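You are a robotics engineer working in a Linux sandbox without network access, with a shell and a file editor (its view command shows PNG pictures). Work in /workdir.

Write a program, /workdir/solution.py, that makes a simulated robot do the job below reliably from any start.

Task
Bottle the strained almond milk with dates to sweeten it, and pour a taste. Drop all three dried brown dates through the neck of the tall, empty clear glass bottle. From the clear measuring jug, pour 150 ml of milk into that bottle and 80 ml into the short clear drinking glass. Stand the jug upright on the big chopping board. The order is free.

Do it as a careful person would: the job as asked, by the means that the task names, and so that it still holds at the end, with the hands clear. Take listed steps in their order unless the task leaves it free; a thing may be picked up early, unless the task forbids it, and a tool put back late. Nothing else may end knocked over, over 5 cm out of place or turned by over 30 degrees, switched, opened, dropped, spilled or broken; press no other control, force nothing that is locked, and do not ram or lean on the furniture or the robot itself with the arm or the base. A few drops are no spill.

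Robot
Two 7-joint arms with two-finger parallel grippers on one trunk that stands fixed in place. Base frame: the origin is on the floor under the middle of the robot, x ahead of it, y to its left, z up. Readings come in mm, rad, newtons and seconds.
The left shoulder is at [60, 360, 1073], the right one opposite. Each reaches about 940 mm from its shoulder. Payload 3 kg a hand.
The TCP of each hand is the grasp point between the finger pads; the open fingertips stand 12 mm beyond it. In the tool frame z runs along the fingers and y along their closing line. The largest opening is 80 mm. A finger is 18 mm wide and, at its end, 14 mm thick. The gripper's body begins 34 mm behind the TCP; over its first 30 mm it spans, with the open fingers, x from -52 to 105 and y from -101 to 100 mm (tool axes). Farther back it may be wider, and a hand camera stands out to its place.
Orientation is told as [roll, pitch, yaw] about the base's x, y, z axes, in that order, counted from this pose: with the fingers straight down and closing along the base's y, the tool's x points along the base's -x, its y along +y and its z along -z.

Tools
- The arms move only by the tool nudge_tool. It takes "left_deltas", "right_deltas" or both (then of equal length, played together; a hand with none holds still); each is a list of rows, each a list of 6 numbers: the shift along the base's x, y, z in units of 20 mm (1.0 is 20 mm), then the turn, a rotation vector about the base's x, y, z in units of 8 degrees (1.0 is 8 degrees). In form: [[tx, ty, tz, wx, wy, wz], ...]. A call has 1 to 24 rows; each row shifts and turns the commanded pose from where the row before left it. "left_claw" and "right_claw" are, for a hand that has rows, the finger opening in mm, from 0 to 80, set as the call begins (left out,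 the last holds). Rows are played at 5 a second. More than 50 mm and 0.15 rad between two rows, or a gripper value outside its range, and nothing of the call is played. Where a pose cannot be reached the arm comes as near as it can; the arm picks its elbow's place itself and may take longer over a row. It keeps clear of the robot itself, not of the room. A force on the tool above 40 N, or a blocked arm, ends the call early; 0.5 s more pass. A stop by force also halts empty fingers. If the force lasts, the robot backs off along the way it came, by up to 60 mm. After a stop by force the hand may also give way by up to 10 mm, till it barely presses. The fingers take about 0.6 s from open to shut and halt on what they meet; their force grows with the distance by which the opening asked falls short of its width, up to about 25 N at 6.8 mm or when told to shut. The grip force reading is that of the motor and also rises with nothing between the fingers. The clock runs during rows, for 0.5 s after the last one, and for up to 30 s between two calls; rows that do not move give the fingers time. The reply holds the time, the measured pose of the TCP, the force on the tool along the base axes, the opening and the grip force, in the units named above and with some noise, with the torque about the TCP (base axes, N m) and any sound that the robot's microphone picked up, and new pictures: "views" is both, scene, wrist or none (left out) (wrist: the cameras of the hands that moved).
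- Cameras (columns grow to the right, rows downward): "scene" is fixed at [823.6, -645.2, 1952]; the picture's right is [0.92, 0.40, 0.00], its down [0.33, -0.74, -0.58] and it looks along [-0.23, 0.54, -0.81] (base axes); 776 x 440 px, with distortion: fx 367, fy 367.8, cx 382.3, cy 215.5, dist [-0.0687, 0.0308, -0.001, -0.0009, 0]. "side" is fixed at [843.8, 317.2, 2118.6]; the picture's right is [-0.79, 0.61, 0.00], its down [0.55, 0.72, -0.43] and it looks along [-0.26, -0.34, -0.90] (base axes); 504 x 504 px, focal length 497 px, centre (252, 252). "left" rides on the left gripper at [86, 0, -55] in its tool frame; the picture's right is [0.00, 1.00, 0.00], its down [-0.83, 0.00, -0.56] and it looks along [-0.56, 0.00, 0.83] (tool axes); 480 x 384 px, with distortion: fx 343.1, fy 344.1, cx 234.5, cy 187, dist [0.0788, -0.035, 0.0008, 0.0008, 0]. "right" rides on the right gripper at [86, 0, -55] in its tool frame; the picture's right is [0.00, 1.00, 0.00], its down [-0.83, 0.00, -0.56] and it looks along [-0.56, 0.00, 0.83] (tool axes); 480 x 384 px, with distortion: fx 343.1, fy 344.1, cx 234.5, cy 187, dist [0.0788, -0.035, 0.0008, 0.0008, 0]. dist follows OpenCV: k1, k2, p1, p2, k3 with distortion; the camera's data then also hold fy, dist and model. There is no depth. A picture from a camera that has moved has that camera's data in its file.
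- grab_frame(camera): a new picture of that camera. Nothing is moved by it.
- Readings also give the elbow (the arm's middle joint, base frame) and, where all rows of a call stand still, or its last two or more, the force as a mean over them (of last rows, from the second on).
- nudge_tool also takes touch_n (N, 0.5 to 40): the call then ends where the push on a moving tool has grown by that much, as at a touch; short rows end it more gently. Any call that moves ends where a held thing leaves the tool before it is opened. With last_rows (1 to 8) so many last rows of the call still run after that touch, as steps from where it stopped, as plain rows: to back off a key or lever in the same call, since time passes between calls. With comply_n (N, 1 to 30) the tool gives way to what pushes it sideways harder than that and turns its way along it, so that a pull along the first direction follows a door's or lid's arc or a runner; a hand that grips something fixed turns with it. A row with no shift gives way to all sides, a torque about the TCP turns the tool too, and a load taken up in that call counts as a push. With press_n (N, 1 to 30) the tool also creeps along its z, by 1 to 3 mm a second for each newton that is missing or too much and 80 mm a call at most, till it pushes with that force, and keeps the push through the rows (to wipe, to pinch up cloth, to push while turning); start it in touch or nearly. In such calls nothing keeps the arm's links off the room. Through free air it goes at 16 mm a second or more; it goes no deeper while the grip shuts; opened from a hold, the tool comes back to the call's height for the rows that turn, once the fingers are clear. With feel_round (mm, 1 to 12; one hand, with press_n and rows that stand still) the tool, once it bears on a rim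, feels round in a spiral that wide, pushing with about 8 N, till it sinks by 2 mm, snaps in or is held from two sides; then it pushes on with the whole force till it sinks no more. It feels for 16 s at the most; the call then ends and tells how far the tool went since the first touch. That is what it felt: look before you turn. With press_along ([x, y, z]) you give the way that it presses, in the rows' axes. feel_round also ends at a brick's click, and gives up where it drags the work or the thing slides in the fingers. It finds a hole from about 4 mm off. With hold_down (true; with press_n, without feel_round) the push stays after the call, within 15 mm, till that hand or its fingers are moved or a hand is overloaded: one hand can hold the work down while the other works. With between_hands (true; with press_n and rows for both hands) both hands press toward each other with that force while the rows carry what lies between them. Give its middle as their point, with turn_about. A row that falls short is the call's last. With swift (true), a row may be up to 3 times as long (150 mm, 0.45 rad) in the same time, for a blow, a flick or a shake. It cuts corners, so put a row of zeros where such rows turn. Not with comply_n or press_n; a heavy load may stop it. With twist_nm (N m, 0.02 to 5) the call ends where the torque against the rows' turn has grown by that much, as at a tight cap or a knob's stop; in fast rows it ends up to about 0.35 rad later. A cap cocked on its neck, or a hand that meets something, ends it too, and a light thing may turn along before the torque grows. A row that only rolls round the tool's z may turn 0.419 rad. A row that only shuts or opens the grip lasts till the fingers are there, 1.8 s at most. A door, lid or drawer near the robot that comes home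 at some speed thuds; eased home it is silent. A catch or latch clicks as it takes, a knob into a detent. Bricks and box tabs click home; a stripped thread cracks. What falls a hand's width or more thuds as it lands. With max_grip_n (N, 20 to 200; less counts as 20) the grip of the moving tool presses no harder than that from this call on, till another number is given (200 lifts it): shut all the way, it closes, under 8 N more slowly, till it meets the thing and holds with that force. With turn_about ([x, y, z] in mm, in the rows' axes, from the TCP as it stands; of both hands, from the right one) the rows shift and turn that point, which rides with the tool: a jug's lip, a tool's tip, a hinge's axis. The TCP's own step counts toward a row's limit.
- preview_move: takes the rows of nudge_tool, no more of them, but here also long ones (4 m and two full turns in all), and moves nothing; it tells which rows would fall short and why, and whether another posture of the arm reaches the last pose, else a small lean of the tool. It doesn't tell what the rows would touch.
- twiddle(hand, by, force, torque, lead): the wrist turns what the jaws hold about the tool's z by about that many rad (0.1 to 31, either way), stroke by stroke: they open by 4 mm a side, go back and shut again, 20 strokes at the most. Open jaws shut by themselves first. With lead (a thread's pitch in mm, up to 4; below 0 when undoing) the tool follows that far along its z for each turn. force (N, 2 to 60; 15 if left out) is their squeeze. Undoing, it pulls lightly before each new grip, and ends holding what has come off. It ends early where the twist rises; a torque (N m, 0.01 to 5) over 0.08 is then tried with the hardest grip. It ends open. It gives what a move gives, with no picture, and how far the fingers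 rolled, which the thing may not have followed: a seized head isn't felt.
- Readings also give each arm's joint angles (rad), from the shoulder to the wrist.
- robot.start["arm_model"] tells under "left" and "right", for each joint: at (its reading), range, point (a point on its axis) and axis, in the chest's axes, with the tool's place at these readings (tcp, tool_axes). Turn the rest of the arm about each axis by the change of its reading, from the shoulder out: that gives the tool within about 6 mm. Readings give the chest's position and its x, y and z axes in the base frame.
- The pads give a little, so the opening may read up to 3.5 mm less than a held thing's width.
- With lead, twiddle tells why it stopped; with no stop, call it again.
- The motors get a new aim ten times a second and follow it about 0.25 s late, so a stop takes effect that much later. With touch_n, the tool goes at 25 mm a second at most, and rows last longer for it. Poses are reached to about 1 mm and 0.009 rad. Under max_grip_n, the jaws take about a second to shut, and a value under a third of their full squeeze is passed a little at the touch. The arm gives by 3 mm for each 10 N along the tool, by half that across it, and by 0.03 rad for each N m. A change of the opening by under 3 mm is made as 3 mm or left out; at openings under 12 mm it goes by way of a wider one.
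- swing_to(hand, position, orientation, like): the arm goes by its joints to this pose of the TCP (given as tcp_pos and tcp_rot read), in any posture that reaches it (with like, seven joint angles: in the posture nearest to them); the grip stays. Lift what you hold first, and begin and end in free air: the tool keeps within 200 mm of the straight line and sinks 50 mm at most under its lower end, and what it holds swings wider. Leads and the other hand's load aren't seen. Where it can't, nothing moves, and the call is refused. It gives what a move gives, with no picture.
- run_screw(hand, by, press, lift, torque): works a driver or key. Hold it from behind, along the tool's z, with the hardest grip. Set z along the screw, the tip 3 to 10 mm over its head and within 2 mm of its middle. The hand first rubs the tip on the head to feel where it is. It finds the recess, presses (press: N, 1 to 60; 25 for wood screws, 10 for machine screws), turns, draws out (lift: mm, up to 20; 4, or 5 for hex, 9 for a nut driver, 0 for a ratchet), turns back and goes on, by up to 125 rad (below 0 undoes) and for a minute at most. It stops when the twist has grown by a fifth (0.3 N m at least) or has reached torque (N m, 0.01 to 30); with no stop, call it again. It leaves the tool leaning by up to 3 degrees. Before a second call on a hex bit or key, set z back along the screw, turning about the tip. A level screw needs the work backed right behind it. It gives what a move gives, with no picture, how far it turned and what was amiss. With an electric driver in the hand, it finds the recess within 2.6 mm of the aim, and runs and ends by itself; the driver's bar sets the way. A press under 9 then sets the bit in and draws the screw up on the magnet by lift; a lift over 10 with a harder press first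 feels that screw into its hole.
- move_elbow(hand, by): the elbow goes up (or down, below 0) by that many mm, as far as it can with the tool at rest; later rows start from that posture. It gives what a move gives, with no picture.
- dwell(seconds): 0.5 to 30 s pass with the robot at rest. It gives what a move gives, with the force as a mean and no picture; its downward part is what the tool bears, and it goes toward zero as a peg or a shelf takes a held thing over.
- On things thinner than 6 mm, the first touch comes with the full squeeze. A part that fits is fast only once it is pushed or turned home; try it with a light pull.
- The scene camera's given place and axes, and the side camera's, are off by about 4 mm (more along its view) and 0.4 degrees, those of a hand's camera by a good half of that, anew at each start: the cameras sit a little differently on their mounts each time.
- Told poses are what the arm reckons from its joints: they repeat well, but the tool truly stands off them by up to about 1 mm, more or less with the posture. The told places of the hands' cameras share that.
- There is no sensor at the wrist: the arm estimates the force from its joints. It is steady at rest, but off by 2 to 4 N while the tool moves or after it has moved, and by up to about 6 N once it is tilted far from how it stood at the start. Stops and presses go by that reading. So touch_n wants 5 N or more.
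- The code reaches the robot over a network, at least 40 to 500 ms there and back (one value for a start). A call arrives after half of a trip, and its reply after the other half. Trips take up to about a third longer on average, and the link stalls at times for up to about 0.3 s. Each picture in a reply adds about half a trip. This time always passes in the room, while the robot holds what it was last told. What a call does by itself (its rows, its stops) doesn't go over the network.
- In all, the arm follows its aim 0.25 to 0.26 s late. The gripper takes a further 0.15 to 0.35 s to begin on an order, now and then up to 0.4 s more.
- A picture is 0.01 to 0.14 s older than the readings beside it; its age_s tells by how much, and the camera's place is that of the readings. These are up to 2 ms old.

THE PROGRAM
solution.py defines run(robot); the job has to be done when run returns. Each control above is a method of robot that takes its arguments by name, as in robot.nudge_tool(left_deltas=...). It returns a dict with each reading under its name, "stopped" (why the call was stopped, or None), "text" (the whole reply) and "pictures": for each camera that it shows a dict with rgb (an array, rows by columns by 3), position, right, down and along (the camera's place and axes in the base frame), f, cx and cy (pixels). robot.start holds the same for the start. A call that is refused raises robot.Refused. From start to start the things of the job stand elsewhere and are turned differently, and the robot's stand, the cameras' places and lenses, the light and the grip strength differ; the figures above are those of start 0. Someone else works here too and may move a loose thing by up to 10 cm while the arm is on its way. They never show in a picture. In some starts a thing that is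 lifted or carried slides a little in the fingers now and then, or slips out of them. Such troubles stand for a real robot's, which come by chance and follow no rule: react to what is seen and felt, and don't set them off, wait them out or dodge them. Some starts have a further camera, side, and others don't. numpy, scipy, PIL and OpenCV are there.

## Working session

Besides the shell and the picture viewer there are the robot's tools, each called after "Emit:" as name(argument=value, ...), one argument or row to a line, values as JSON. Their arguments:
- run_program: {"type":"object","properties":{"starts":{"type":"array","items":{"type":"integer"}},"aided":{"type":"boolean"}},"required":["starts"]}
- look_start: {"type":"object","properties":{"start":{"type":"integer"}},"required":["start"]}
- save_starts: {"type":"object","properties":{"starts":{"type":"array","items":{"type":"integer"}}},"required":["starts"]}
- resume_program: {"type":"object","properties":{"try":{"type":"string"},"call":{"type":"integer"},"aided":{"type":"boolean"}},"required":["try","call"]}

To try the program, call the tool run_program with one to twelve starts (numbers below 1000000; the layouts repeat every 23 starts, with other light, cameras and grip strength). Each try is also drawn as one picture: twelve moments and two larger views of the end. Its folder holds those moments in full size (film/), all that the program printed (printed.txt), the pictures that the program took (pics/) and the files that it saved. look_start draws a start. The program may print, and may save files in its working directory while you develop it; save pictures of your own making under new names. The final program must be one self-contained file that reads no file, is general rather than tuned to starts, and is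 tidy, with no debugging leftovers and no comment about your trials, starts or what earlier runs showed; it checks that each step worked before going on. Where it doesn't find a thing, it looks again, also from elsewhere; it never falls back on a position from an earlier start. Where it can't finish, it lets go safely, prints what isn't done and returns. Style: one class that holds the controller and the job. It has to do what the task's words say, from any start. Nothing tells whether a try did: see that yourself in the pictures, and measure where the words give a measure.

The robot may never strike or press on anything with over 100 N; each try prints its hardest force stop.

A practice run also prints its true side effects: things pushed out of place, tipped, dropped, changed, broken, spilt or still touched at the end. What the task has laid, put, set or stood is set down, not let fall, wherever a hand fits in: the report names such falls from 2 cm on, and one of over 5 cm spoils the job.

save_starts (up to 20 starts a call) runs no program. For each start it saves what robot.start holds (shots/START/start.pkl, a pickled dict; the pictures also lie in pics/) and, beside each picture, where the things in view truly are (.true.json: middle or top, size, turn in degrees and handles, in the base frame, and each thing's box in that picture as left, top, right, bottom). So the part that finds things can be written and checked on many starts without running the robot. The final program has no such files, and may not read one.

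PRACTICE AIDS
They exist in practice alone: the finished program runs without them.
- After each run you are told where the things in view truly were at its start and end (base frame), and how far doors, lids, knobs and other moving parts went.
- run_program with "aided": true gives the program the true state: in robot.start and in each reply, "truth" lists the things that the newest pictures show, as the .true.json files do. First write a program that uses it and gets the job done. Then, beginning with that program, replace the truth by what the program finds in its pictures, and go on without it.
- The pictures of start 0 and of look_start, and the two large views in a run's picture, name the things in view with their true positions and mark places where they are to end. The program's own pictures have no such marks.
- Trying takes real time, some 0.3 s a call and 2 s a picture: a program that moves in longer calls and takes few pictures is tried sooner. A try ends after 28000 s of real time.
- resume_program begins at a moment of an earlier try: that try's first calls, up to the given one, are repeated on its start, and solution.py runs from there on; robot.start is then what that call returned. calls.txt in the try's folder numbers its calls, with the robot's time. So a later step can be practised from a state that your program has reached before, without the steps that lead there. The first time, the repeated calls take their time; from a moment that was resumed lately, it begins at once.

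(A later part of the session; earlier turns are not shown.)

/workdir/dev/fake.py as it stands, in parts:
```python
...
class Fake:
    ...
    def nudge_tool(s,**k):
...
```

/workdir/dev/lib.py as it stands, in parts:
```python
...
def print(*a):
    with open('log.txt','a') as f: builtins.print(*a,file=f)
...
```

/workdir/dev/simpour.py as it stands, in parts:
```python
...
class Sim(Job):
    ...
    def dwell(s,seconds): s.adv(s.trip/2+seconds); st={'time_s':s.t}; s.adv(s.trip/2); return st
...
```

```bash
cd /workdir/dev; ls src hooks; wc -l src/*; cat src/g_dates.py; cat hooks/x_head.py; cat /workdir/solution.py | head -60
```

```text
hooks:
cal.py
calg.py
exp20.py
exp_date.py
exp_date2.py
exp_job.py
exp_slip.py
exp_slosh.py
log.py
m1.py
m2.py
m3.py
misbelief.py
mix.py
stub.py
stub2.py
trace.py
v0.py
x_date.py
x_head.py

src:
a1_head.py
b_geom.py
c_vision.py
d_find.py
e_motion.py
f_look.py
g_dates.py
h_jug.py
   71 src/a1_head.py
  143 src/b_geom.py
   75 src/c_vision.py
  277 src/d_find.py
  191 src/e_motion.py
  190 src/f_look.py
  136 src/g_dates.py
  425 src/h_jug.py
 1508 total

    # ------------------------------------------------------------------------------ the dates

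    def bottle_dates(self):
        """Drops the dates into the bottle one by one, looking for them anew when none is known."""
        places = [(0, 0, 0), (-130, 130, 0), (130, -130, 0), (130, 130, 0), (-130, -130, 0)]
        fruitless = 0
        for _ in range(24):
            if self.dropped == DATES or fruitless == len(places):
                break
            self.locate("bottle")
            if not self.dates:
                middle, aside = self.board[:3, 3] + places[fruitless], self.random.uniform(20, 45)
                self.dates = self.dates_in(self.look_down(middle, aside=aside) + self.look_down(middle, aside=-aside))
                fruitless += not self.dates
                continue
            picked = self.pick_date(self.dates.pop(0))
            if picked:
                hand, held, path = picked
                try:
                    self.dropped += self.drop_date(hand, held)
                finally:
                    self.return_date(hand, path)

    def date_paths(self, hand, date, grips):
        """Ways down to a date (x, y, z, heading), for grips given as rows of turn, dip and roll."""
        grasp = tool(date[:3], date[3] + grips[:, 0], grips[:, 1], grips[:, 2])
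        corners = np.array([(x, y, 12.0) for x in (-9, 9) for y in (-27, 27)])
        sunk = date[2] - DATE_MIDDLE + 1.5 - place(grasp, corners)[..., 2].min(1)
        grasp = grasp @ pose(np.multiply.outer(sunk / grasp[:, 2, 2], [0, 0, 1.0]))
        close = grasp @ pose((0, 0, -45))
        top = shifted(close, along(bearing(self.arms[hand].shoulder - date[:3]), 45, 0))
        top[:, 2, 3] = HIGH + 45
        return np.stack([top, shifted(close, (top - close)[:, :3, 3] / 2), close, grasp], 1)

    def date_near(self, hand, date):
        """The date as the hand's camera sees it now, or None; one that has been moved is noted for a new approach."""
        found = find_dates(self.photo(hand), date[:3], 60, 0.6)
        found = found[found[:, 4] < 5]
        if not len(found):
            return None
        seen = found[np.linalg.norm(found[:, :2] - date[:2], axis=1).argmin()]
        seen[3] = date[3] + wrap(2 * (seen[3] - date[3])) / 2
        if np.linalg.norm(seen[:2] - date[:2]) < 15 and abs(seen[3] - date[3]) < 25:
            return seen
        self.dates = [seen] + [other for other in self.dates if np.linalg.norm(other[:2] - seen[:2]) > 15]
        return None

    def pick_date(self, date):
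        """Takes a date with a light grip. Returns the hand, the date's pose in the tool's frame and the way down."""
        end, turn, dip, roll = grid([0, 180], [0, -12, 12, -24, 24], np.arange(45, 136, 15), [0, -6, 6, -12, 12])
        grips, costs = np.c_[end + turn, dip, roll], (turn / 10) ** 2 + np.abs(dip - 90) / 20 + (roll / 7) ** 2
        for hand in self.nearest_hands((date[:3] + self.things["bottle"]) / 2):
            self.rise(hand)
            paths = self.date_paths(hand, date, grips)
            ranking = self.plan(hand, paths, costs, tries=4, floor=date[2], fingers=False, other=False)
            if ranking:
                self.make_way(OTHER[hand], ranking[0][2])
            index = self.enter(hand, paths, ranking)
            if index is not None:
                break
        else:
            return None
        for steps, touch in ((slice(1, 3), {}), (slice(2, 4), {"touch_n": 10})):
            date = self.date_near(hand, date)
            if date is None:
                return None
            path = self.date_paths(hand, date, grips[[index]])[0]
            if not self.follow(hand, path[steps], **{hand + "_claw": 34}, **touch):
                self.follow(hand, self.aim[hand] @ pose((0, 0, -45)))
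                return None
        held = np.linalg.inv(self.aim[hand]) @ pose(date[:3], date[3] + grips[index, 0])
        for opening in (15, 12):
            self.fingers(hand, opening, max_grip_n=20)
            if self.holds_date(hand):
                self.follow(hand, path[2::-1], speed=80)
                break
        if self.holds_date(hand):
            return hand, held, path
        self.fingers(hand, 34)
        return None

    def holds_date(self, hand):
        return hand != self.holder and self.state[hand + "_finger_force"] > 1.2 and 10 < self.width(hand) < 24

    def return_date(self, hand, path):
        """Lays a date that is still in the hand back where it came from."""
        if self.holds_date(hand):
            ranking = self.plan(hand, path[None], tries=20, floor=TABLE, fingers=False, least=0)
            if self.enter(hand, path[None], ranking) is None:
                raise RuntimeError("there is no way to lay a date down again")
            self.follow(hand, path[1:], touch_n=8)
            self.fingers(hand, 34)
            self.follow(hand, path[2::-1])

    def drop_paths(self, held):
        """Ways that stand a held date on end with its tip in the bottle's mouth, and their costs."""
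        heading, dip = grid(np.arange(0, 360, 20), [15, 25, 35, 45, 135, 145, 155, 165, 175])
        ends = tool((0, 0, 0), heading, dip)
        middle, axis = (ends @ held)[:, :3, 3], (ends @ held)[:, :3, 0]
        slant = np.degrees(np.arccos(np.minimum(np.abs(axis[:, 2]), 1)))
        ends[:, :2, 3] = self.things["bottle"][:2] - (middle - 7 * axis * np.sign(axis[:, 2:]))[:, :2]
        corners = np.array([(x, 0, z) for x in (-9.0, 9.0) for z in (-20, 12)])
        ends[:, 2, 3] = self.mouth("bottle")[2] + 4 - place(ends, corners)[..., 2].min(1)
        return np.stack([shifted(ends, (0, 0, 45)), ends], 1)[slant < 27], slant[slant < 27] / 12

    def drop_date(self, hand, held):
        """Lets the held date fall into the bottle; tells whether the other hand saw the milk rise."""
        watcher = OTHER[hand]
        outward = -np.sign(self.arms[watcher].shoulder[1])
        for aside in (25, 25, 55, 0, 25):
            self.locate("bottle")
            view = self.look_at(watcher, self.things["bottle"] + (0, 0, 130), (42, 32, 22), (340, 400, 470), "bottle",
                                aside * outward)
            if not self.confirm("bottle", view):
                continue
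            paths, costs = self.drop_paths(held)
            ranking = self.plan(hand, paths, costs, tries=4, fingers=False, least=2)
            ranking.sort(key=lambda entry: entry[0] - 4 * self.in_sight("bottle", self.aim[watcher], hand, entry[2]))
            index = self.enter(hand, paths, ranking)
            if not self.holds_date(hand):
                return False
            if index is None:
                continue
            planned = self.things["bottle"]
            inside = self.follow(hand, paths[index, 1], touch_n=8)
            before = self.photo(watcher)
            inside = inside and self.confirm("bottle", before) and np.linalg.norm(self.things["bottle"] - planned) < 4
            inside = inside and self.holds_date(hand)
            if inside:
                self.fingers(hand, 34)
            self.follow(hand, paths[index, 0])
            if inside:
                return bool(risen(before, self.photo(watcher), planned, self.poured["bottle"]) > 0)
            self.retire(hand)
        return False
import numpy as np
from PIL import Image
def show(tag,r):
    d=[t for t in r.get('truth',[]) if t['name']=='dried date' and t['centre'][0]>780]
    print(tag,r.get('time_s'),'w',r.get('right_width'),'f',r.get('right_finger_force'),'F',r.get('right_wrist_force'),'tcp',r.get('right_tcp_pos'),r.get('stopped'),[(t['centre'],t.get('size'),t['yaw'],t.get('tilt')) for t in d])
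import numpy as np
from PIL import Image
def show(tag,r):
    d=[t for t in r.get('truth',[]) if t['name']=='dried date' and t['centre'][0]>780]
    print(tag,r.get('time_s'),'w',r.get('right_width'),'f',r.get('right_finger_force'),'F',r.get('right_wrist_force'),'tcp',r.get('right_tcp_pos'),r.get('stopped'),[(t['centre'],t.get('size'),t['yaw'],t.get('tilt')) for t in d])
def run(robot):
    Z=[[0]*6]
    def s(r): return '%.1f:%.1f/%.1f%s'%(r['time_s'],r['right_width'],r['right_finger_force'],' STOP' if r['stopped'] else '')
    for w in (15,15,14.5,14.5,14,14,13.5,15.5,15.5,16,16,16.5,17):
        a=robot.nudge_tool(right_deltas=Z,right_claw=w,max_grip_n=200); r=robot.dwell(seconds=0.5)
        print(w,s(a),s(r))
        robot.nudge_tool(right_deltas=Z,right_claw=34)
        if r['right_finger_force']<.5 and w<17: break
```

```bash
cd /workdir/dev; cat src/a1_head.py src/e_motion.py
```

```text
"""Bottles almond milk with dates, pours a taste and stands the jug on the chopping board.

Lengths are in mm, angles in degrees (joints in rad), volumes in ml. Poses are 4 x 4 matrices in
the base frame, and most helpers take whole stacks of them.
"""
from types import SimpleNamespace

import cv2
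import numpy as np
from scipy import ndimage
from scipy.spatial.transform import Rotation

HANDS = ("left", "right")
OTHER = {"left": "right", "right": "left"}

# The job.
DATES = 3
AMOUNTS = {"bottle": 150.0, "glass": 80.0}

# Heights of the workplace. Small utensils stay under LOW, everything but the bottle under HIGH.
TABLE, BOARD, LOW, HIGH, TALLEST = 900.0, 920.0, 968.0, 1075.0, 1160.0
BOARD_SIZE = np.array([440.0, 560.0])
MAP_ORIGIN, MAP_STEP, MAP_SHAPE = np.array([240.0, -600.0]), 2.0, (450, 600)

# A lying date's middle is this high.
DATE_MIDDLE = 8.0

# The jug's frame stands on the middle of its base, with x toward the spout. It is carried by the
# top of its HANDLE, and turned by a PINCH on its sloping wall.
SPOUT = np.array([70.0, 0.0, 142.0])
HANDLE = np.array([-69.5, 0.0, 131.0])
PINCH, WALL_SLOPE = np.array([57.2, 0.0, 128.0]), 4.6

# Upright cylinders (radius, height) that enclose each tall thing.
HULL = {
    "bottle": [(45, 190), (35, 210), (25, 236)],
    "glass": [(36, 109)],
    "jug": [(68, 145)],
    "funnel": [(68, 72), (42, 100), (24, 128)],
}

# Edges that the clear vessels show: rings (radius, height, points on it), walls (radius, height), the handle (x, z).
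RINGS = {"bottle": [(38, 2, 28), (24, 218, 14), (24, 230, 18)], "glass": [(31, 1, 16), (34, 109, 32)],
         "jug": [(50, 3, 12)]}
WALLS = {"bottle": [(43, 8), (43, 130), (39, 150), (29, 175), (30, 200)], "glass": [(31, 6), (35.3, 104)],
         "jug": [(50.3, 8), (59.3, 140)]}
HANDLE_LINE = np.array([(-63, 132), (-80, 133), (-92, 126), (-97, 110), (-97, 80), (-96, 45)], float)

# Inside the vessels: the radius, the height of the floor, and ml for each mm of depth.
INSIDE = {"bottle": (40.0, 7.5, 5.13), "glass": (28.5, 10.5, 2.53)}

# Tilts of the jug, and how much it can hold at them. It is filled with FULLEST at the most.
CAPACITY = np.array([(0, 1300), (40, 667), (50, 484), (54, 400), (58, 317), (62, 240), (66, 173), (70, 115),
                     (74, 66), (78, 30), (82, 6), (88, -20)], float).T
FULLEST = 400.0

# The spout travels at the height CARRY. It arrives at FIRST_TILT, and pours OVER a mouth and SHORT of its middle.
CARRY, FIRST_TILT, OVER = 1185.0, 42.0, 14.0
SHORT = {"bottle": 6.0, "glass": 10.0}

# The watching camera faces this height on the vessel, from one of these dips and distances.
WATCH = {"bottle": (150, (16, 24), (370, 410, 460)), "glass": (90, (23, 30), (340, 390, 450))}

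# Balls (x, y, z, radius) in the tool's frame that enclose the hand, its camera and the wrist.
HAND_BALLS = np.array(
    [(0, y, z, 24) for y in (-80, -40, 0, 40, 80) for z in (-57, -92)]
    + [(-38, 0, -70, 22), (89, 0, -60, 21), (52, 0, -88, 18), (0, 0, -140, 62), (0, 0, -210, 62)], float)
FINGER_BALLS = np.array([(0, y, -8, 18) for y in (-42, 0, 42)], float)

# Three corners of a finger pad's back in the tool's frame, with the fingers shut.
PAD = np.array([(10.2, 8.5, 9.3), (10.2, 8.5, -5.3), (-3.5, 8.5, -5.3)])


class Job:
    """Drives both arms and does the job."""

    def __init__(self, robot):
        self.robot = robot
        self.state = robot.start
        self.random = np.random.default_rng(0)
        self.arms = {hand: arm_of(robot.start, hand) for hand in HANDS}
        self.aim = {hand: self.tcp(hand) for hand in HANDS}
        self.home = {hand: self.joints(hand) for hand in HANDS}
        self.mounts = {hand: [] for hand in HANDS}
        self.board = None
        self.things = {}
        self.lost = {"bottle", "glass", "jug"}
        self.jug_heading = 0.0
        self.dates = []
        self.holder = None
        self.grip = None
        self.most_milk = FULLEST
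        self.seen_floor = None
        self.dropped = 0
        self.poured = {}
        self.served = set()
        self.stood = False

    # ------------------------------------------------------------------------------ readings

    def tcp(self, hand):
        roll, pitch, yaw = np.degrees(self.state[hand + "_tcp_rot"])
        return pose(self.state[hand + "_tcp_pos"], yaw, pitch, roll) @ DOWN

    def joints(self, hand):
        return np.array(self.state[hand + "_joint angles"])

    def width(self, hand):
        return self.state[hand + "_width"]

    # ------------------------------------------------------------------------------ planning

    def carried(self, hand, fingers=True):
        """Balls in the tool's frame around the hand and what it holds."""
        balls = [HAND_BALLS] + [FINGER_BALLS] * fingers
        if hand == self.holder:
            points = place(np.linalg.inv(self.grip), JUG_SKIN)
            balls.append(np.c_[points, np.zeros(len(points))])
        return np.vstack(balls)

    def obstacles(self, ignore):
        """Upright cylinders (axis, radius, top) around the tall things that stand on the worktop."""
        for name, foot in self.things.items():
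            if name not in ignore and not (name == "jug" and self.holder):
                yield from ((foot[:2], radius, foot[2] + height) for radius, height in HULL[name])
                if name == "jug":
                    yield (foot + along(self.jug_heading, -85))[:2], 20, foot[2] + 140

    def gap_to_arm(self, hand, centres, radii, joints):
        """Room between the balls and the other arm, as it would stand at the given joints."""
        others, sizes = arm_balls(self.arms[OTHER[hand]], joints, self.carried(OTHER[hand]))
        square = (centres ** 2).sum(-1)[..., None] - 2 * centres @ others.T + (others ** 2).sum(-1)
        return (np.sqrt(np.maximum(square, 0)) - sizes - radii[:, None]).min((-1, -2))

    def room(self, hand, joints, floor=HIGH, ignore=(), fingers=True, other=True):
        """The least distance of the arm at these joints from anything that it might hit."""
        centres, radii = arm_balls(self.arms[hand], joints, self.carried(hand, fingers))
        floor = floor if "bottle" in self.things else TALLEST
        bottom = centres[..., 2] - radii
        gaps = [bottom[..., 2:7].min(-1) - max(floor, LOW + 50), bottom[..., 7:].min(-1) - floor,
                (centres[..., 7:, 0] - radii[7:]).min(-1) - self.arms[hand].shoulder[0] - 90]
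        for axis, radius, top in self.obstacles(ignore):
            apart = np.linalg.norm(centres[..., :2] - axis, axis=-1)
            gaps.append((np.hypot(np.maximum(apart - radius, 0), np.maximum(centres[..., 2] - top, 0)) - radii).min(-1))
        if other:
            gaps.append(self.gap_to_arm(hand, centres, radii, self.joints(OTHER[hand])) - 15)
        return np.min(gaps, 0)

    def postures(self, hand, targets, tries):
        """Joints with a raised elbow that reach the targets, and the target that each belongs to."""
        arm = self.arms[hand]
        index = np.repeat(np.arange(len(targets)), tries)
        seeds = [0, 0.2, 0, 1.7, 0, 1.4, 0] + self.random.normal(size=(len(index), 7)) * [.4, .3, .4, .3, .7, .4, 0]
        seeds[:, 0] += arm.axes[0, 2] * np.radians(bearing(targets[index, :3, 3] - arm.shoulder))
        seeds[:, 6] = self.random.uniform(arm.low[6] + 0.5, arm.high[6] - 0.5, len(index))
        seeds[::tries] = self.joints(hand)
        joints, reached = inverse(arm, targets[index], seeds, 22)
        return index[reached], joints[reached]

    def plan(self, hand, paths, costs=0.0, tries=0, least=4.0, **scene):
        """Ranks paths (path, step, 4, 4) of the tool: a list of (cost, index, joints at each step).

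        With tries, the arm may begin in any posture; without, it begins as it stands.
        """
        arm = self.arms[hand]
        if tries:
            index, joints = self.postures(hand, paths[:, 0], tries)
        else:
            index, joints = np.arange(len(paths)), np.tile(self.joints(hand), (len(paths), 1))
            least = min(least, self.room(hand, self.joints(hand), **scene) - 1)
        track = np.zeros((len(index), 0, 7))
        for step in range(paths.shape[1]):
            if len(index):
                joints, good = inverse(arm, paths[index, step], joints, 6)
                good &= joints[:, 3] > 0.62
                track = np.concatenate([track, joints[:, None]], 1)[good]
                index, joints = index[good], joints[good]
        if not len(index):
            return []
        room = np.concatenate([self.room(hand, part, **scene) for part in np.array_split(track, len(track) // 50 + 1)])
        limit = np.minimum(track - arm.low, arm.high - track).min((1, 2))
        cost = (np.broadcast_to(costs, len(paths))[index]
                + 4 * np.maximum(0.45 - limit, 0)
                + 3 * np.maximum(1.0 - track[..., 3].min(1), 0) + 0.8 * np.maximum(1.7 - track[..., 3].min(1), 0)
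                + 2 * np.maximum(0.5 - track[..., 5].min(1), 0)
                + 0.3 * np.abs(track[..., 2]).max(1)
                + 0.3 * np.abs(np.diff(track, axis=1)).max(2).sum(1)
                + 0.15 * np.abs(track[:, 0] - self.joints(hand)).max(1)
                + np.maximum(1 - room / 35, 0).mean(1) * 3 + np.maximum(1 - room.min(1) / 20, 0) * 2)
        return [(cost[i], index[i], track[i]) for i in np.argsort(cost) if room[i].min() >= least]

    def route(self, hand, goal):
        """Joint postures that lead to the goal through free air, or None."""
        arm, start = self.arms[hand], self.joints(hand)
        needed = min(20.0, self.room(hand, np.array([start, goal])).min() - 2)
        if self.room(hand, between(np.array([start, goal]), 30)).min() >= needed:
            return np.array([start, goal])
        for spread in (0.4, 0.8):
            middles = np.repeat([(start + goal) / 2, self.home[hand]], 60, 0)
            vias = np.clip(middles + self.random.normal(size=middles.shape) * spread, arm.low + 0.3, arm.high - 0.3)
            keys = np.stack(np.broadcast_arrays(start, vias, goal), 1)
            for key in keys[np.argsort(np.linalg.norm(np.diff(keys, axis=1), axis=2).sum(1))]:
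                if key[1, 3] > 0.7 and self.room(hand, between(key, 24)).min() >= needed:
                    return key
        return None

    # ------------------------------------------------------------------------------ moving

    def arrived(self, hand, target):
        """Whether the last call ran to its end and left the hand at the target."""
        shift, turn = difference(self.tcp(hand), target)
        done = not self.state["stopped"] and np.linalg.norm(shift) < 5 and np.linalg.norm(turn) < 0.04
        self.aim[hand] = target if done else self.tcp(hand)
        return done

    def follow(self, hand, poses, speed=150.0, spin=35.0, **options):
        """Leads the tool through the poses at no more than speed mm and spin degrees a second."""
        poses = np.concatenate([[self.aim[hand]], np.reshape(poses, (-1, 4, 4))])
        rows = []
        for shift, turn in zip(*difference(poses[:-1], poses[1:])):
            seconds = max(np.linalg.norm(shift) / speed, np.degrees(np.linalg.norm(turn)) / spin)
            count = int(np.ceil(5 * seconds - 1e-3))
            rows += [(np.r_[shift / 20, np.degrees(turn) / 8] / max(count, 1)).tolist()] * count
        for first in range(0, len(rows), 24):
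            part = np.array(rows[first:first + 24])
            target = shifted(self.aim[hand], 20 * part[:, :3].sum(0))
            for turn in Rotation.from_rotvec(8 * part[:, 3:], degrees=True).as_matrix():
                target[:3, :3] = turn @ target[:3, :3]
            self.state = self.robot.nudge_tool(**{hand + "_deltas": part.tolist()}, **options)
            if not self.arrived(hand, target):
                return False
        return True

    def fingers(self, hand, opening, **options):
        self.state = self.robot.nudge_tool(**{hand + "_deltas": [[0] * 6] * 6, hand + "_claw": opening}, **options)
        return self.width(hand)

    def swing(self, hand, goal, target=None):
        """Takes the arm by its joints to a posture, and there to the target pose if one is given."""
        keys = self.route(hand, goal)
        if keys is None:
            return False
        stops = [q for a, b in zip(keys, keys[1:])
                 for q in between(np.array([a, b]), int(np.abs(b - a).max() / 1.6) + 1)[1:]]
        for joints in stops:
            frame = target if joints is stops[-1] and target is not None else forward(self.arms[hand], joints)[0]
            angles = angles_of(frame @ DOWN)
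            try:
                self.state = self.robot.swing_to(hand=hand, position=frame[:3, 3].tolist(),
                                                 orientation=angles.tolist(), like=joints.tolist())
            except self.robot.Refused:
                return False
            if not self.arrived(hand, frame):
                return False
        return True

    def enter(self, hand, paths, ranking):
        """Swings to the beginning of the best path that the arm can get to; returns its index."""
        for _, index, track in ranking[:6]:
            if self.swing(hand, track[0], paths[index, 0]):
                return index
        return None
```

```bash
cd /workdir/dev; cat hooks/x_head.py > ../solution.py; cat >> ../solution.py <<'E'
def run(robot):
    Z=[[0]*6]*6
    def s(r): return '%.1f:%.1f/%.1f%s'%(r['time_s'],r['right_width'],r['right_finger_force'],' STOP' if r['stopped'] else '')
    for w in (13.5,13.5,14,14,13.5,14,13,13):
        a=robot.nudge_tool(right_deltas=Z,right_claw=w,max_grip_n=20); r=robot.dwell(seconds=0.5)
        print(w,s(a),s(r), a['text'][:150] if a['stopped'] else '')
        robot.nudge_tool(right_deltas=Z,right_claw=34)
        if a['stopped']: break
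E
```

```text
(no output)
```

Emit:
resume_program(
  try="026_start107",
  call=158,
  aided=true,
)

```text
start 107: the program ran to its end; ended at 296 s after 24 calls; force stops 0; side effects: none; picture: runs/031_start107/film.png
truly, at the start (base frame, mm): dried date middle [750.0, -149.0, 928.0], turned 90.0 degrees; glass bottle middle [639.0, 78.0, 1038.0], turned 90.0 degrees; dried date middle [842.0, -148.0, 927.0], turned 91.0 degrees; dried date middle [809.0, -21.0, 928.0], turned 90.0 degrees; measuring jug middle [872.0, 264.0, 972.0], turned -23.0 degrees; drinking glass middle [670.0, 233.0, 955.0], turned 77.0 degrees; big chopping board middle [758.0, -67.0, 910.0], turned 90.0 degrees
truly, at the end (base frame, mm): glass bottle middle [639.0, 78.0, 1038.0], turned 90.0 degrees; dried date middle [841.0, -147.0, 927.0], turned 87.0 degrees; measuring jug middle [566.0, -56.0, 992.0], turned -179.0 degrees; drinking glass middle [670.0, 233.0, 955.0], turned 77.0 degrees; big chopping board middle [758.0, -67.0, 910.0], turned 90.0 degrees; hanging ring middle [893.0, -130.0, 952.0], turned to -0.0 degrees (shut -80.0, open 80.0); cinnamon stick middle [928.0, -211.0, 925.0], turned 27.0 degrees; copper measuring scoop middle [973.0, -147.0, 931.0], turned 52.0 degrees; cinnamon stick middle [942.0, -228.0, 925.0], turned 20.0 degrees; steel measuring cup middle [933.0, -64.0, 943.0], turned -121.0 degrees; blender cup middle [831.0, -466.0, 984.0], turned 90.0 degrees; bottle lid middle [576.0, 123.0, 926.0], turned 90.0 degrees; steel mixing bowl middle [1200.0, -200.0, 945.0], turned 90.0 degrees; funnel middle [605.0, 418.0, 962.0], turned 90.0 degrees; nut milk bag middle [1202.0, 67.0, 924.0]
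truly, parts that move: hanging ring turns from -80 (shut) to 80 (open) degrees: -0 at the start, -0 to -0 on the way, -0 at the end
13.5 248.4:15.4/14.6 249.6:15.4/14.1 
13.5 255.0:15.2/14.0 256.2:15.2/14.0 
14 261.4:15.4/11.1 262.6:15.4/11.1 
14 267.6:15.4/11.4 268.8:15.4/11.5 
13.5 274.0:15.2/14.2 275.2:15.2/14.4 
14 280.2:15.4/11.1 281.4:15.4/11.1 
13 286.4:15.0/15.9 287.6:15.0/14.7 
13 293.0:15.0/14.5 294.2:15.0/13.8
```

```bash
cd /workdir/dev; cat hooks/x_head.py > ../solution.py; cat >> ../solution.py <<'E'
def run(robot):
    Z=[[0]*6]*6
    def s(r): return '%.1f:%.1f/%.1f%s'%(r['time_s'],r['right_width'],r['right_finger_force'],' STOP' if r['stopped'] else '')
    for w in (12.5,12,12,12.5,12):
        a=robot.nudge_tool(right_deltas=Z,right_claw=w,max_grip_n=20); r=robot.dwell(seconds=3)
        print(w,s(a),s(r), a['text'][:150] if a['stopped'] else '')
        robot.nudge_tool(right_deltas=Z,right_claw=34)
        if a['stopped']: break
E
grep -n "claw" /workdir/runs/026_start107/calls.txt | cut -c1-220 | head -40; grep -h "fingers" /workdir/runs/02[456]_start*/log.txt | grep -i "15" | head -5
```

```text
   fingers right 15 17.6 9.2
   fingers right 15 17.4 7.8
   fingers right 15 17.2 6.3
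   fingers right 15 17.2 9.4
   fingers right 15 16.5 7.2
```

Emit:
resume_program(
  try="026_start107",
  call=158,
  aided=true,
)

```text
start 107: the program ran to its end; ended at 290 s after 15 calls; force stops 0; side effects: none; picture: runs/032_start107/film.png
truly, at the start (base frame, mm): dried date middle [750.0, -149.0, 928.0], turned 90.0 degrees; glass bottle middle [639.0, 78.0, 1038.0], turned 90.0 degrees; dried date middle [842.0, -148.0, 927.0], turned 91.0 degrees; dried date middle [809.0, -21.0, 928.0], turned 90.0 degrees; measuring jug middle [872.0, 264.0, 972.0], turned -23.0 degrees; drinking glass middle [670.0, 233.0, 955.0], turned 77.0 degrees; big chopping board middle [758.0, -67.0, 910.0], turned 90.0 degrees
truly, at the end (base frame, mm): glass bottle middle [639.0, 78.0, 1038.0], turned 90.0 degrees; dried date middle [841.0, -147.0, 927.0], turned 90.0 degrees; measuring jug middle [566.0, -56.0, 992.0], turned -179.0 degrees; drinking glass middle [670.0, 233.0, 955.0], turned 77.0 degrees; big chopping board middle [758.0, -67.0, 910.0], turned 90.0 degrees; hanging ring middle [893.0, -130.0, 952.0], turned to -0.0 degrees (shut -80.0, open 80.0); cinnamon stick middle [928.0, -211.0, 925.0], turned 27.0 degrees; copper measuring scoop middle [973.0, -147.0, 931.0], turned 52.0 degrees; cinnamon stick middle [942.0, -228.0, 925.0], turned 20.0 degrees; steel measuring cup middle [933.0, -64.0, 943.0], turned -121.0 degrees; blender cup middle [831.0, -466.0, 984.0], turned 90.0 degrees; bottle lid middle [576.0, 123.0, 926.0], turned 90.0 degrees; steel mixing bowl middle [1200.0, -200.0, 945.0], turned 90.0 degrees; funnel middle [605.0, 418.0, 962.0], turned 90.0 degrees; nut milk bag middle [1202.0, 67.0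, 924.0]
truly, parts that move: hanging ring turns from -80 (shut) to 80 (open) degrees: -0 at the start, -0 to -0 on the way, -0 at the end
12.5 248.4:14.6/16.0 252.1:14.8/16.2 
12 257.3:14.4/16.9 261.0:14.4/16.9 
12 266.0:14.4/15.9 269.7:14.4/16.0 
12.5 274.9:14.4/13.7 278.6:14.4/14.5 
12 283.8:14.4/15.2 287.5:14.4/15.1
```

```bash
cd /workdir; grep -h "fingers" runs/02[2456]_start*/log.txt | awk '$3==15{print $4,$5}' | sort -k2 -n | awk '{printf "%s/%s ", $1,$2} END{print ""}'; grep -n "fingers" runs/026_start107/log.txt; sed -n 100,200p runs/026_start107/calls.txt | cut -c1-150
```

```text
15.1/0.2 14.6/1.2 15.7/1.9 15.1/3.2 17.1/3.4 16.9/4.3 16.8/4.6 16.5/4.7 17.0/4.7 17.1/4.9 16.8/5.0 17.3/5.2 16.6/5.3 16.8/5.4 16.6/5.7 16.6/5.9 17.2/5.9 16.8/6.0 16.9/6.1 16.7/6.2 16.8/6.3 16.8/6.3 17.2/6.3 16.5/6.4 16.7/6.4 16.7/6.5 16.4/6.6 16.8/6.6 16.2/6.7 16.6/6.7 16.7/6.7 17.3/6.7 16.5/6.8 16.6/6.8 16.5/7.2 16.5/7.4 17.7/7.4 17.8/7.6 16.3/7.7 17.7/7.7 16.3/7.8 17.3/7.8 17.4/7.8 17.9/7.8 18.0/7.8 17.7/7.9 17.9/7.9 17.5/8.0 18.0/8.0 18.0/8.0 16.0/8.1 17.9/8.1 18.0/8.2 17.5/8.3 17.6/8.3 18.0/8.3 17.6/8.4 16.5/8.5 16.6/8.5 17.6/8.5 17.6/8.6 16.3/8.8 16.2/8.9 17.3/8.9 17.6/8.9 16.3/9.1 17.3/9.1 17.6/9.2 17.6/9.2 17.2/9.4 17.6/9.4 17.9/9.4 17.5/9.5 17.5/9.5 16.8/9.6 17.7/9.6 17.6/9.7 17.9/9.7 17.4/9.8 17.6/9.8 17.7/9.8 17.6/10.0 17.9/10.0 17.4/10.2 17.7/10.5 17.9/10.8 16.5/10.9 17.6/10.9 16.6/11.2 16.9/11.2 16.6/11.5 16.9/11.5 17.5/11.5 17.0/11.6 17.2/11.6 17.0/11.8 17.2/11.8 17.8/11.8 17.2/11.9 17.2/12.0 17.8/12.0 16.7/12.1 16.7/12.2 17.4/12.2 17.0/12.3 17.1/12.3 17.6/12.3 16.5/12.6 16.9/12.8 16.9/12.9 16.7/13.1 16.5/13.3 16.9/13.3 17.3/13.3 17.3/13.5 17.2/13.7 17.4/14.1 17.1/14.4 17.1/14.5 17.4/14.5 16.8/14.9 17.3/14.9 17.0/15.0 17.1/15.2 
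4:   fingers left 0 4.0 40.8
9:   fingers left 0 21.8 40.9
54:   fingers right 15 17.0 15.0
62:   fingers right 15 16.6 11.5
71:   fingers right 15 14.6 1.2
72:   fingers right 12 12.4 2.3
100 144.6 s nudge_tool
101 144.8 s grab_frame
102 146.1 s dwell
103 146.3 s grab_frame
104 147.6 s dwell
105 147.8 s grab_frame
106 149.9 s nudge_tool
107 151.8 s nudge_tool
108 154.3 s swing_to
109 154.5 s grab_frame
110 156.8 s swing_to
111 157.4 s preview_move
112 163.0 s nudge_tool
113 167.3 s nudge_tool
114 169.8 s nudge_tool
115 172.1 s nudge_tool
116 174.8 s nudge_tool
117 177.1 s nudge_tool
118 177.3 s grab_frame
119 180.0 s swing_to
120 182.5 s swing_to
121 182.7 s grab_frame
122 184.7 s nudge_tool
123 184.9 s grab_frame
124 187.7 s nudge_tool
125 190.6 s nudge_tool
126 193.9 s nudge_tool
127 195.7 s swing_to
128 195.9 s grab_frame
129 198.0 s swing_to
130 200.1 s swing_to
131 202.3 s swing_to
132 204.8 s nudge_tool
133 205.0 s grab_frame
134 207.5 s nudge_tool
135 208.6 s nudge_tool
136 208.8 s grab_frame
137 211.5 s swing_to
138 211.7 s grab_frame
139 213.7 s nudge_tool
140 213.9 s grab_frame
141 216.7 s nudge_tool
142 219.4 s nudge_tool
143 222.7 s nudge_tool
144 223.7 s swing_to
145 223.9 s grab_frame
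146 226.5 s swing_to
147 228.8 s swing_to
148 231.2 s swing_to
149 233.7 s nudge_tool
150 233.9 s grab_frame
151 236.4 s nudge_tool
152 237.5 s nudge_tool
153 237.7 s grab_frame
154 240.2 s swing_to
155 240.4 s grab_frame
156 242.5 s nudge_tool
157 242.7 s grab_frame
158 245.5 s nudge_tool
159 248.0 s nudge_tool
160 249.9 s nudge_tool
161 253.2 s nudge_tool
162 254.3 s swing_to
163 254.5 s grab_frame
164 257.2 s swing_to
165 259.3 s swing_to
166 261.7 s swing_to
167 264.2 s nudge_tool
168 264.4 s grab_frame
169 266.8 s nudge_tool
170 267.9 s nudge_tool
171 268.1 s grab_frame
172 269.9 s swing_to
173 272.9 s swing_to
```

```bash
cd /workdir/dev; cat hooks/x_head.py > ../solution.py; cat >> ../solution.py <<'E'
def run(robot):
    Z=[[0]*6]*6
    def s(r): return '%.1f:%.1f/%.1f%s'%(r['time_s'],r['right_width'],r['right_finger_force'],' STOP' if r['stopped'] else '')
    for w in (13.5,14,13.5,14,13,13):
        a=robot.nudge_tool(right_deltas=Z,right_claw=w,max_grip_n=20); r=robot.dwell(seconds=6)
        print(w,s(a),s(r), a['text'][:150] if a['stopped'] else '')
        robot.nudge_tool(right_deltas=Z,right_claw=34)
        if a['stopped']: break
E
```

```text
(no output)
```

Emit:
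resume_program(
  try="026_start107",
  call=124,
  aided=true,
)

```text
start 107: the program ran to its end; ended at 259 s after 18 calls; force stops 0; side effects: none; picture: runs/033_start107/film.png
truly, at the start (base frame, mm): dried date middle [750.0, -149.0, 928.0], turned 90.0 degrees; glass bottle middle [639.0, 78.0, 1038.0], turned 90.0 degrees; dried date middle [842.0, -148.0, 927.0], turned 91.0 degrees; dried date middle [809.0, -21.0, 928.0], turned 90.0 degrees; measuring jug middle [872.0, 264.0, 972.0], turned -23.0 degrees; drinking glass middle [670.0, 233.0, 955.0], turned 77.0 degrees; big chopping board middle [758.0, -67.0, 910.0], turned 90.0 degrees
truly, at the end (base frame, mm): dried date middle [751.0, -148.0, 928.0], turned 91.0 degrees; glass bottle middle [639.0, 78.0, 1038.0], turned 90.0 degrees; dried date middle [842.0, -148.0, 927.0], turned 91.0 degrees; dried date middle [809.0, -21.0, 928.0], turned 90.0 degrees; measuring jug middle [566.0, -56.0, 992.0], turned -179.0 degrees; drinking glass middle [670.0, 233.0, 955.0], turned 77.0 degrees; big chopping board middle [758.0, -67.0, 910.0], turned 90.0 degrees; top peninsula chest drawer middle [765.0, -182.0, 779.0], slid to 0.0 (shut 0.0, open 475.0); cinnamon stick middle [928.0, -211.0, 925.0], turned 27.0 degrees; cinnamon stick middle [942.0, -228.0, 925.0], turned 20.0 degrees; copper measuring scoop middle [973.0, -147.0, 931.0], turned 52.0 degrees; steel measuring cup middle [933.0, -64.0, 943.0], turned -121.0 degrees; second peninsula chest drawer middle [765.0, -182.0, 635.0], slid to 0.0 (shut 0.0, open 475.0); bottle lid middle [576.0, 123.0, 926.0], turned 90.0 degrees; blender cup middle [831.0, -466.0, 984.0], turned 90.0 degrees; third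 peninsula chest drawer middle [765.0, -182.0, 492.0], slid to 0.0 (shut 0.0, open 475.0)
truly, parts that move: hanging ring turns from -80 (shut) to 80 (open) degrees: -0 at the start, -0 to -0 on the way, -0 at the end; kitchen scale tare button slides from 0 (shut) to 2 (open) mm: -0 at the start, -0 to -0 on the way, -0 at the end; top peninsula chest drawer slides from 0 (shut) to 475 (open) mm: 0 at the start, 0 to 0 on the way, 0 at the end; second peninsula chest drawer slides from 0 (shut) to 475 (open) mm: 0 at the start, 0 to 0 on the way, 0 at the end; third peninsula chest drawer slides from 0 (shut) to 475 (open) mm: 0 at the start, 0 to 0 on the way, 0 at the end
13.5 190.6:15.6/17.4 197.3:15.6/16.8 
14 202.3:16.0/11.2 209.0:16.0/11.1 
13.5 214.4:15.6/15.5 221.1:15.6/15.5 
14 226.3:15.6/12.9 233.0:15.6/13.0 
13 237.8:15.4/17.2 244.5:15.4/17.3 
13 249.7:15.2/17.6 256.4:15.2/17.7
```

```bash
cd /workdir/dev; sed -i 's/for opening in (15, 12):/for opening in (14, 11):/' src/g_dates.py; cat fakeall.sh; python3 build.py log stub2 trace; time bash fakeall.sh 2>&1 | tail -30; python3 build.py; awk 'length>120' ../solution.py | wc -l; wc -l ../solution.py
```

```text
export OMP_NUM_THREADS=1; cd /workdir; (python3 dev/fake.py $(seq 0 2 22) > /tmp/f0.txt 2>&1 & python3 dev/fake.py $(seq 1 2 22) > /tmp/f1.txt 2>&1; wait); cat /tmp/f0.txt /tmp/f1.txt | sort -n | cut -c1-260
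Done: the dates and about 149 ml are in the bottle, about 79 ml in the glass, and the jug stands on the board.
Done: the dates and about 149 ml are in the bottle, about 79 ml in the glass, and the jug stands on the board.
Done: the dates and about 150 ml are in the bottle, about 78 ml in the glass, and the jug stands on the board.
Done: the dates and about 150 ml are in the bottle, about 78 ml in the glass, and the jug stands on the board.
Done: the dates and about 150 ml are in the bottle, about 78 ml in the glass, and the jug stands on the board.
Done: the dates and about 150 ml are in the bottle, about 78 ml in the glass, and the jug stands on the board.
Done: the dates and about 151 ml are in the bottle, about 77 ml in the glass, and the jug stands on the board.
Done: the dates and about 151 ml are in the bottle, about 79 ml in the glass, and the jug stands on the board.
1 148 79 cpu 6 sim 204 drops 3 noroute 0 notarr 0 take:True | bring bottle:-135 | pour bottle:None | bring glass:-45 | pour glass:None | stand:True
2 143 78 cpu 6 sim 209 drops 3 noroute 0 notarr 0 take:True | bring bottle:-135 | pour bottle:None | bring glass:-150 | pour glass:None | stand:True
3 148 79 cpu 6 sim 207 drops 3 noroute 0 notarr 0 take:True | bring bottle:-150 | pour bottle:None | bring glass:-45 | pour glass:None | stand:True
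4 149 77 cpu 5 sim 209 drops 3 noroute 0 notarr 0 take:True | bring bottle:-135 | pour bottle:None | bring glass:-150 | pour glass:None | stand:True
5 147 79 cpu 7 sim 236 drops 3 noroute 0 notarr 0 take:True | bring bottle:None | pour bottle:None | bring glass:-30 | pour glass:None | bring bottle:None | pour bottle:None | stand right:True | take:True | bring bottle:-75 | pour bottle:None | stand:True
6 148 78 cpu 5 sim 212 drops 3 noroute 0 notarr 0 take:True | bring bottle:-120 | pour bottle:None | bring glass:-165 | pour glass:None | stand:True
7 147 77 cpu 6 sim 202 drops 3 noroute 0 notarr 0 take:True | bring bottle:-135 | pour bottle:None | bring glass:-45 | pour glass:None | stand:True
8 147 78 cpu 6 sim 207 drops 3 noroute 0 notarr 0 take:True | bring bottle:-150 | pour bottle:None | bring glass:-45 | pour glass:None | stand:True
9 149 79 cpu 7 sim 206 drops 3 noroute 0 notarr 0 take:True | bring bottle:-135 | pour bottle:None | bring glass:-45 | pour glass:None | stand:True
10 148 78 cpu 7 sim 203 drops 3 noroute 0 notarr 0 take:True | bring bottle:-150 | pour bottle:None | bring glass:-60 | pour glass:None | stand:True
11 148 79 cpu 6 sim 202 drops 3 noroute 0 notarr 0 take:True | bring bottle:-135 | pour bottle:None | bring glass:-45 | pour glass:None | stand:True
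12 148 78 cpu 7 sim 223 drops 3 noroute 0 notarr 0 turn left:None | take:True | bring bottle:-135 | pour bottle:None | bring glass:-75 | pour glass:None | stand:True
13 148 79 cpu 6 sim 207 drops 3 noroute 0 notarr 0 take:True | bring bottle:-150 | pour bottle:None | bring glass:-60 | pour glass:None | stand:True
14 147 78 cpu 7 sim 236 drops 3 noroute 0 notarr 0 turn left:None | take:True | bring bottle:-150 | pour bottle:None | bring glass:-90 | pour glass:None | stand:True
15 149 79 cpu 6 sim 235 drops 3 noroute 0 notarr 1 turn left:None | take:True | bring bottle:-105 | pour bottle:None | bring glass:-75 | pour glass:None | stand:True
16 147 79 cpu 6 sim 209 drops 3 noroute 0 notarr 0 take:True | bring bottle:-135 | pour bottle:None | bring glass:-60 | pour glass:None | stand:True
17 142 79 cpu 6 sim 224 drops 3 noroute 0 notarr 0 turn left:None | take:True | bring bottle:-135 | pour bottle:None | bring glass:-45 | pour glass:None | stand:True
18 149 79 cpu 6 sim 216 drops 3 noroute 0 notarr 0 take:True | bring bottle:-135 | pour bottle:None | bring glass:15 | pour glass:None | stand:True
19 148 78 cpu 6 sim 203 drops 3 noroute 0 notarr 0 take:True | bring bottle:-150 | pour bottle:None | bring glass:-45 | pour glass:None | stand:True
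20 148 79 cpu 6 sim 195 drops 3 noroute 0 notarr 0 take:True | bring bottle:-105 | pour bottle:None | bring glass:-45 | pour glass:None | stand:True
21 149 77 cpu 6 sim 209 drops 3 noroute 0 notarr 0 take:True | bring bottle:-150 | pour bottle:None | bring glass:-60 | pour glass:None | stand:True
22 148 78 cpu 6 sim 241 drops 3 noroute 0 notarr 0 turn left:None | take:True | bring bottle:-150 | pour bottle:None | bring glass:-150 | pour glass:None | stand:True
0
1508 ../solution.py
real	1m12.728s
user	2m18.269s
sys	0m0.674s
```

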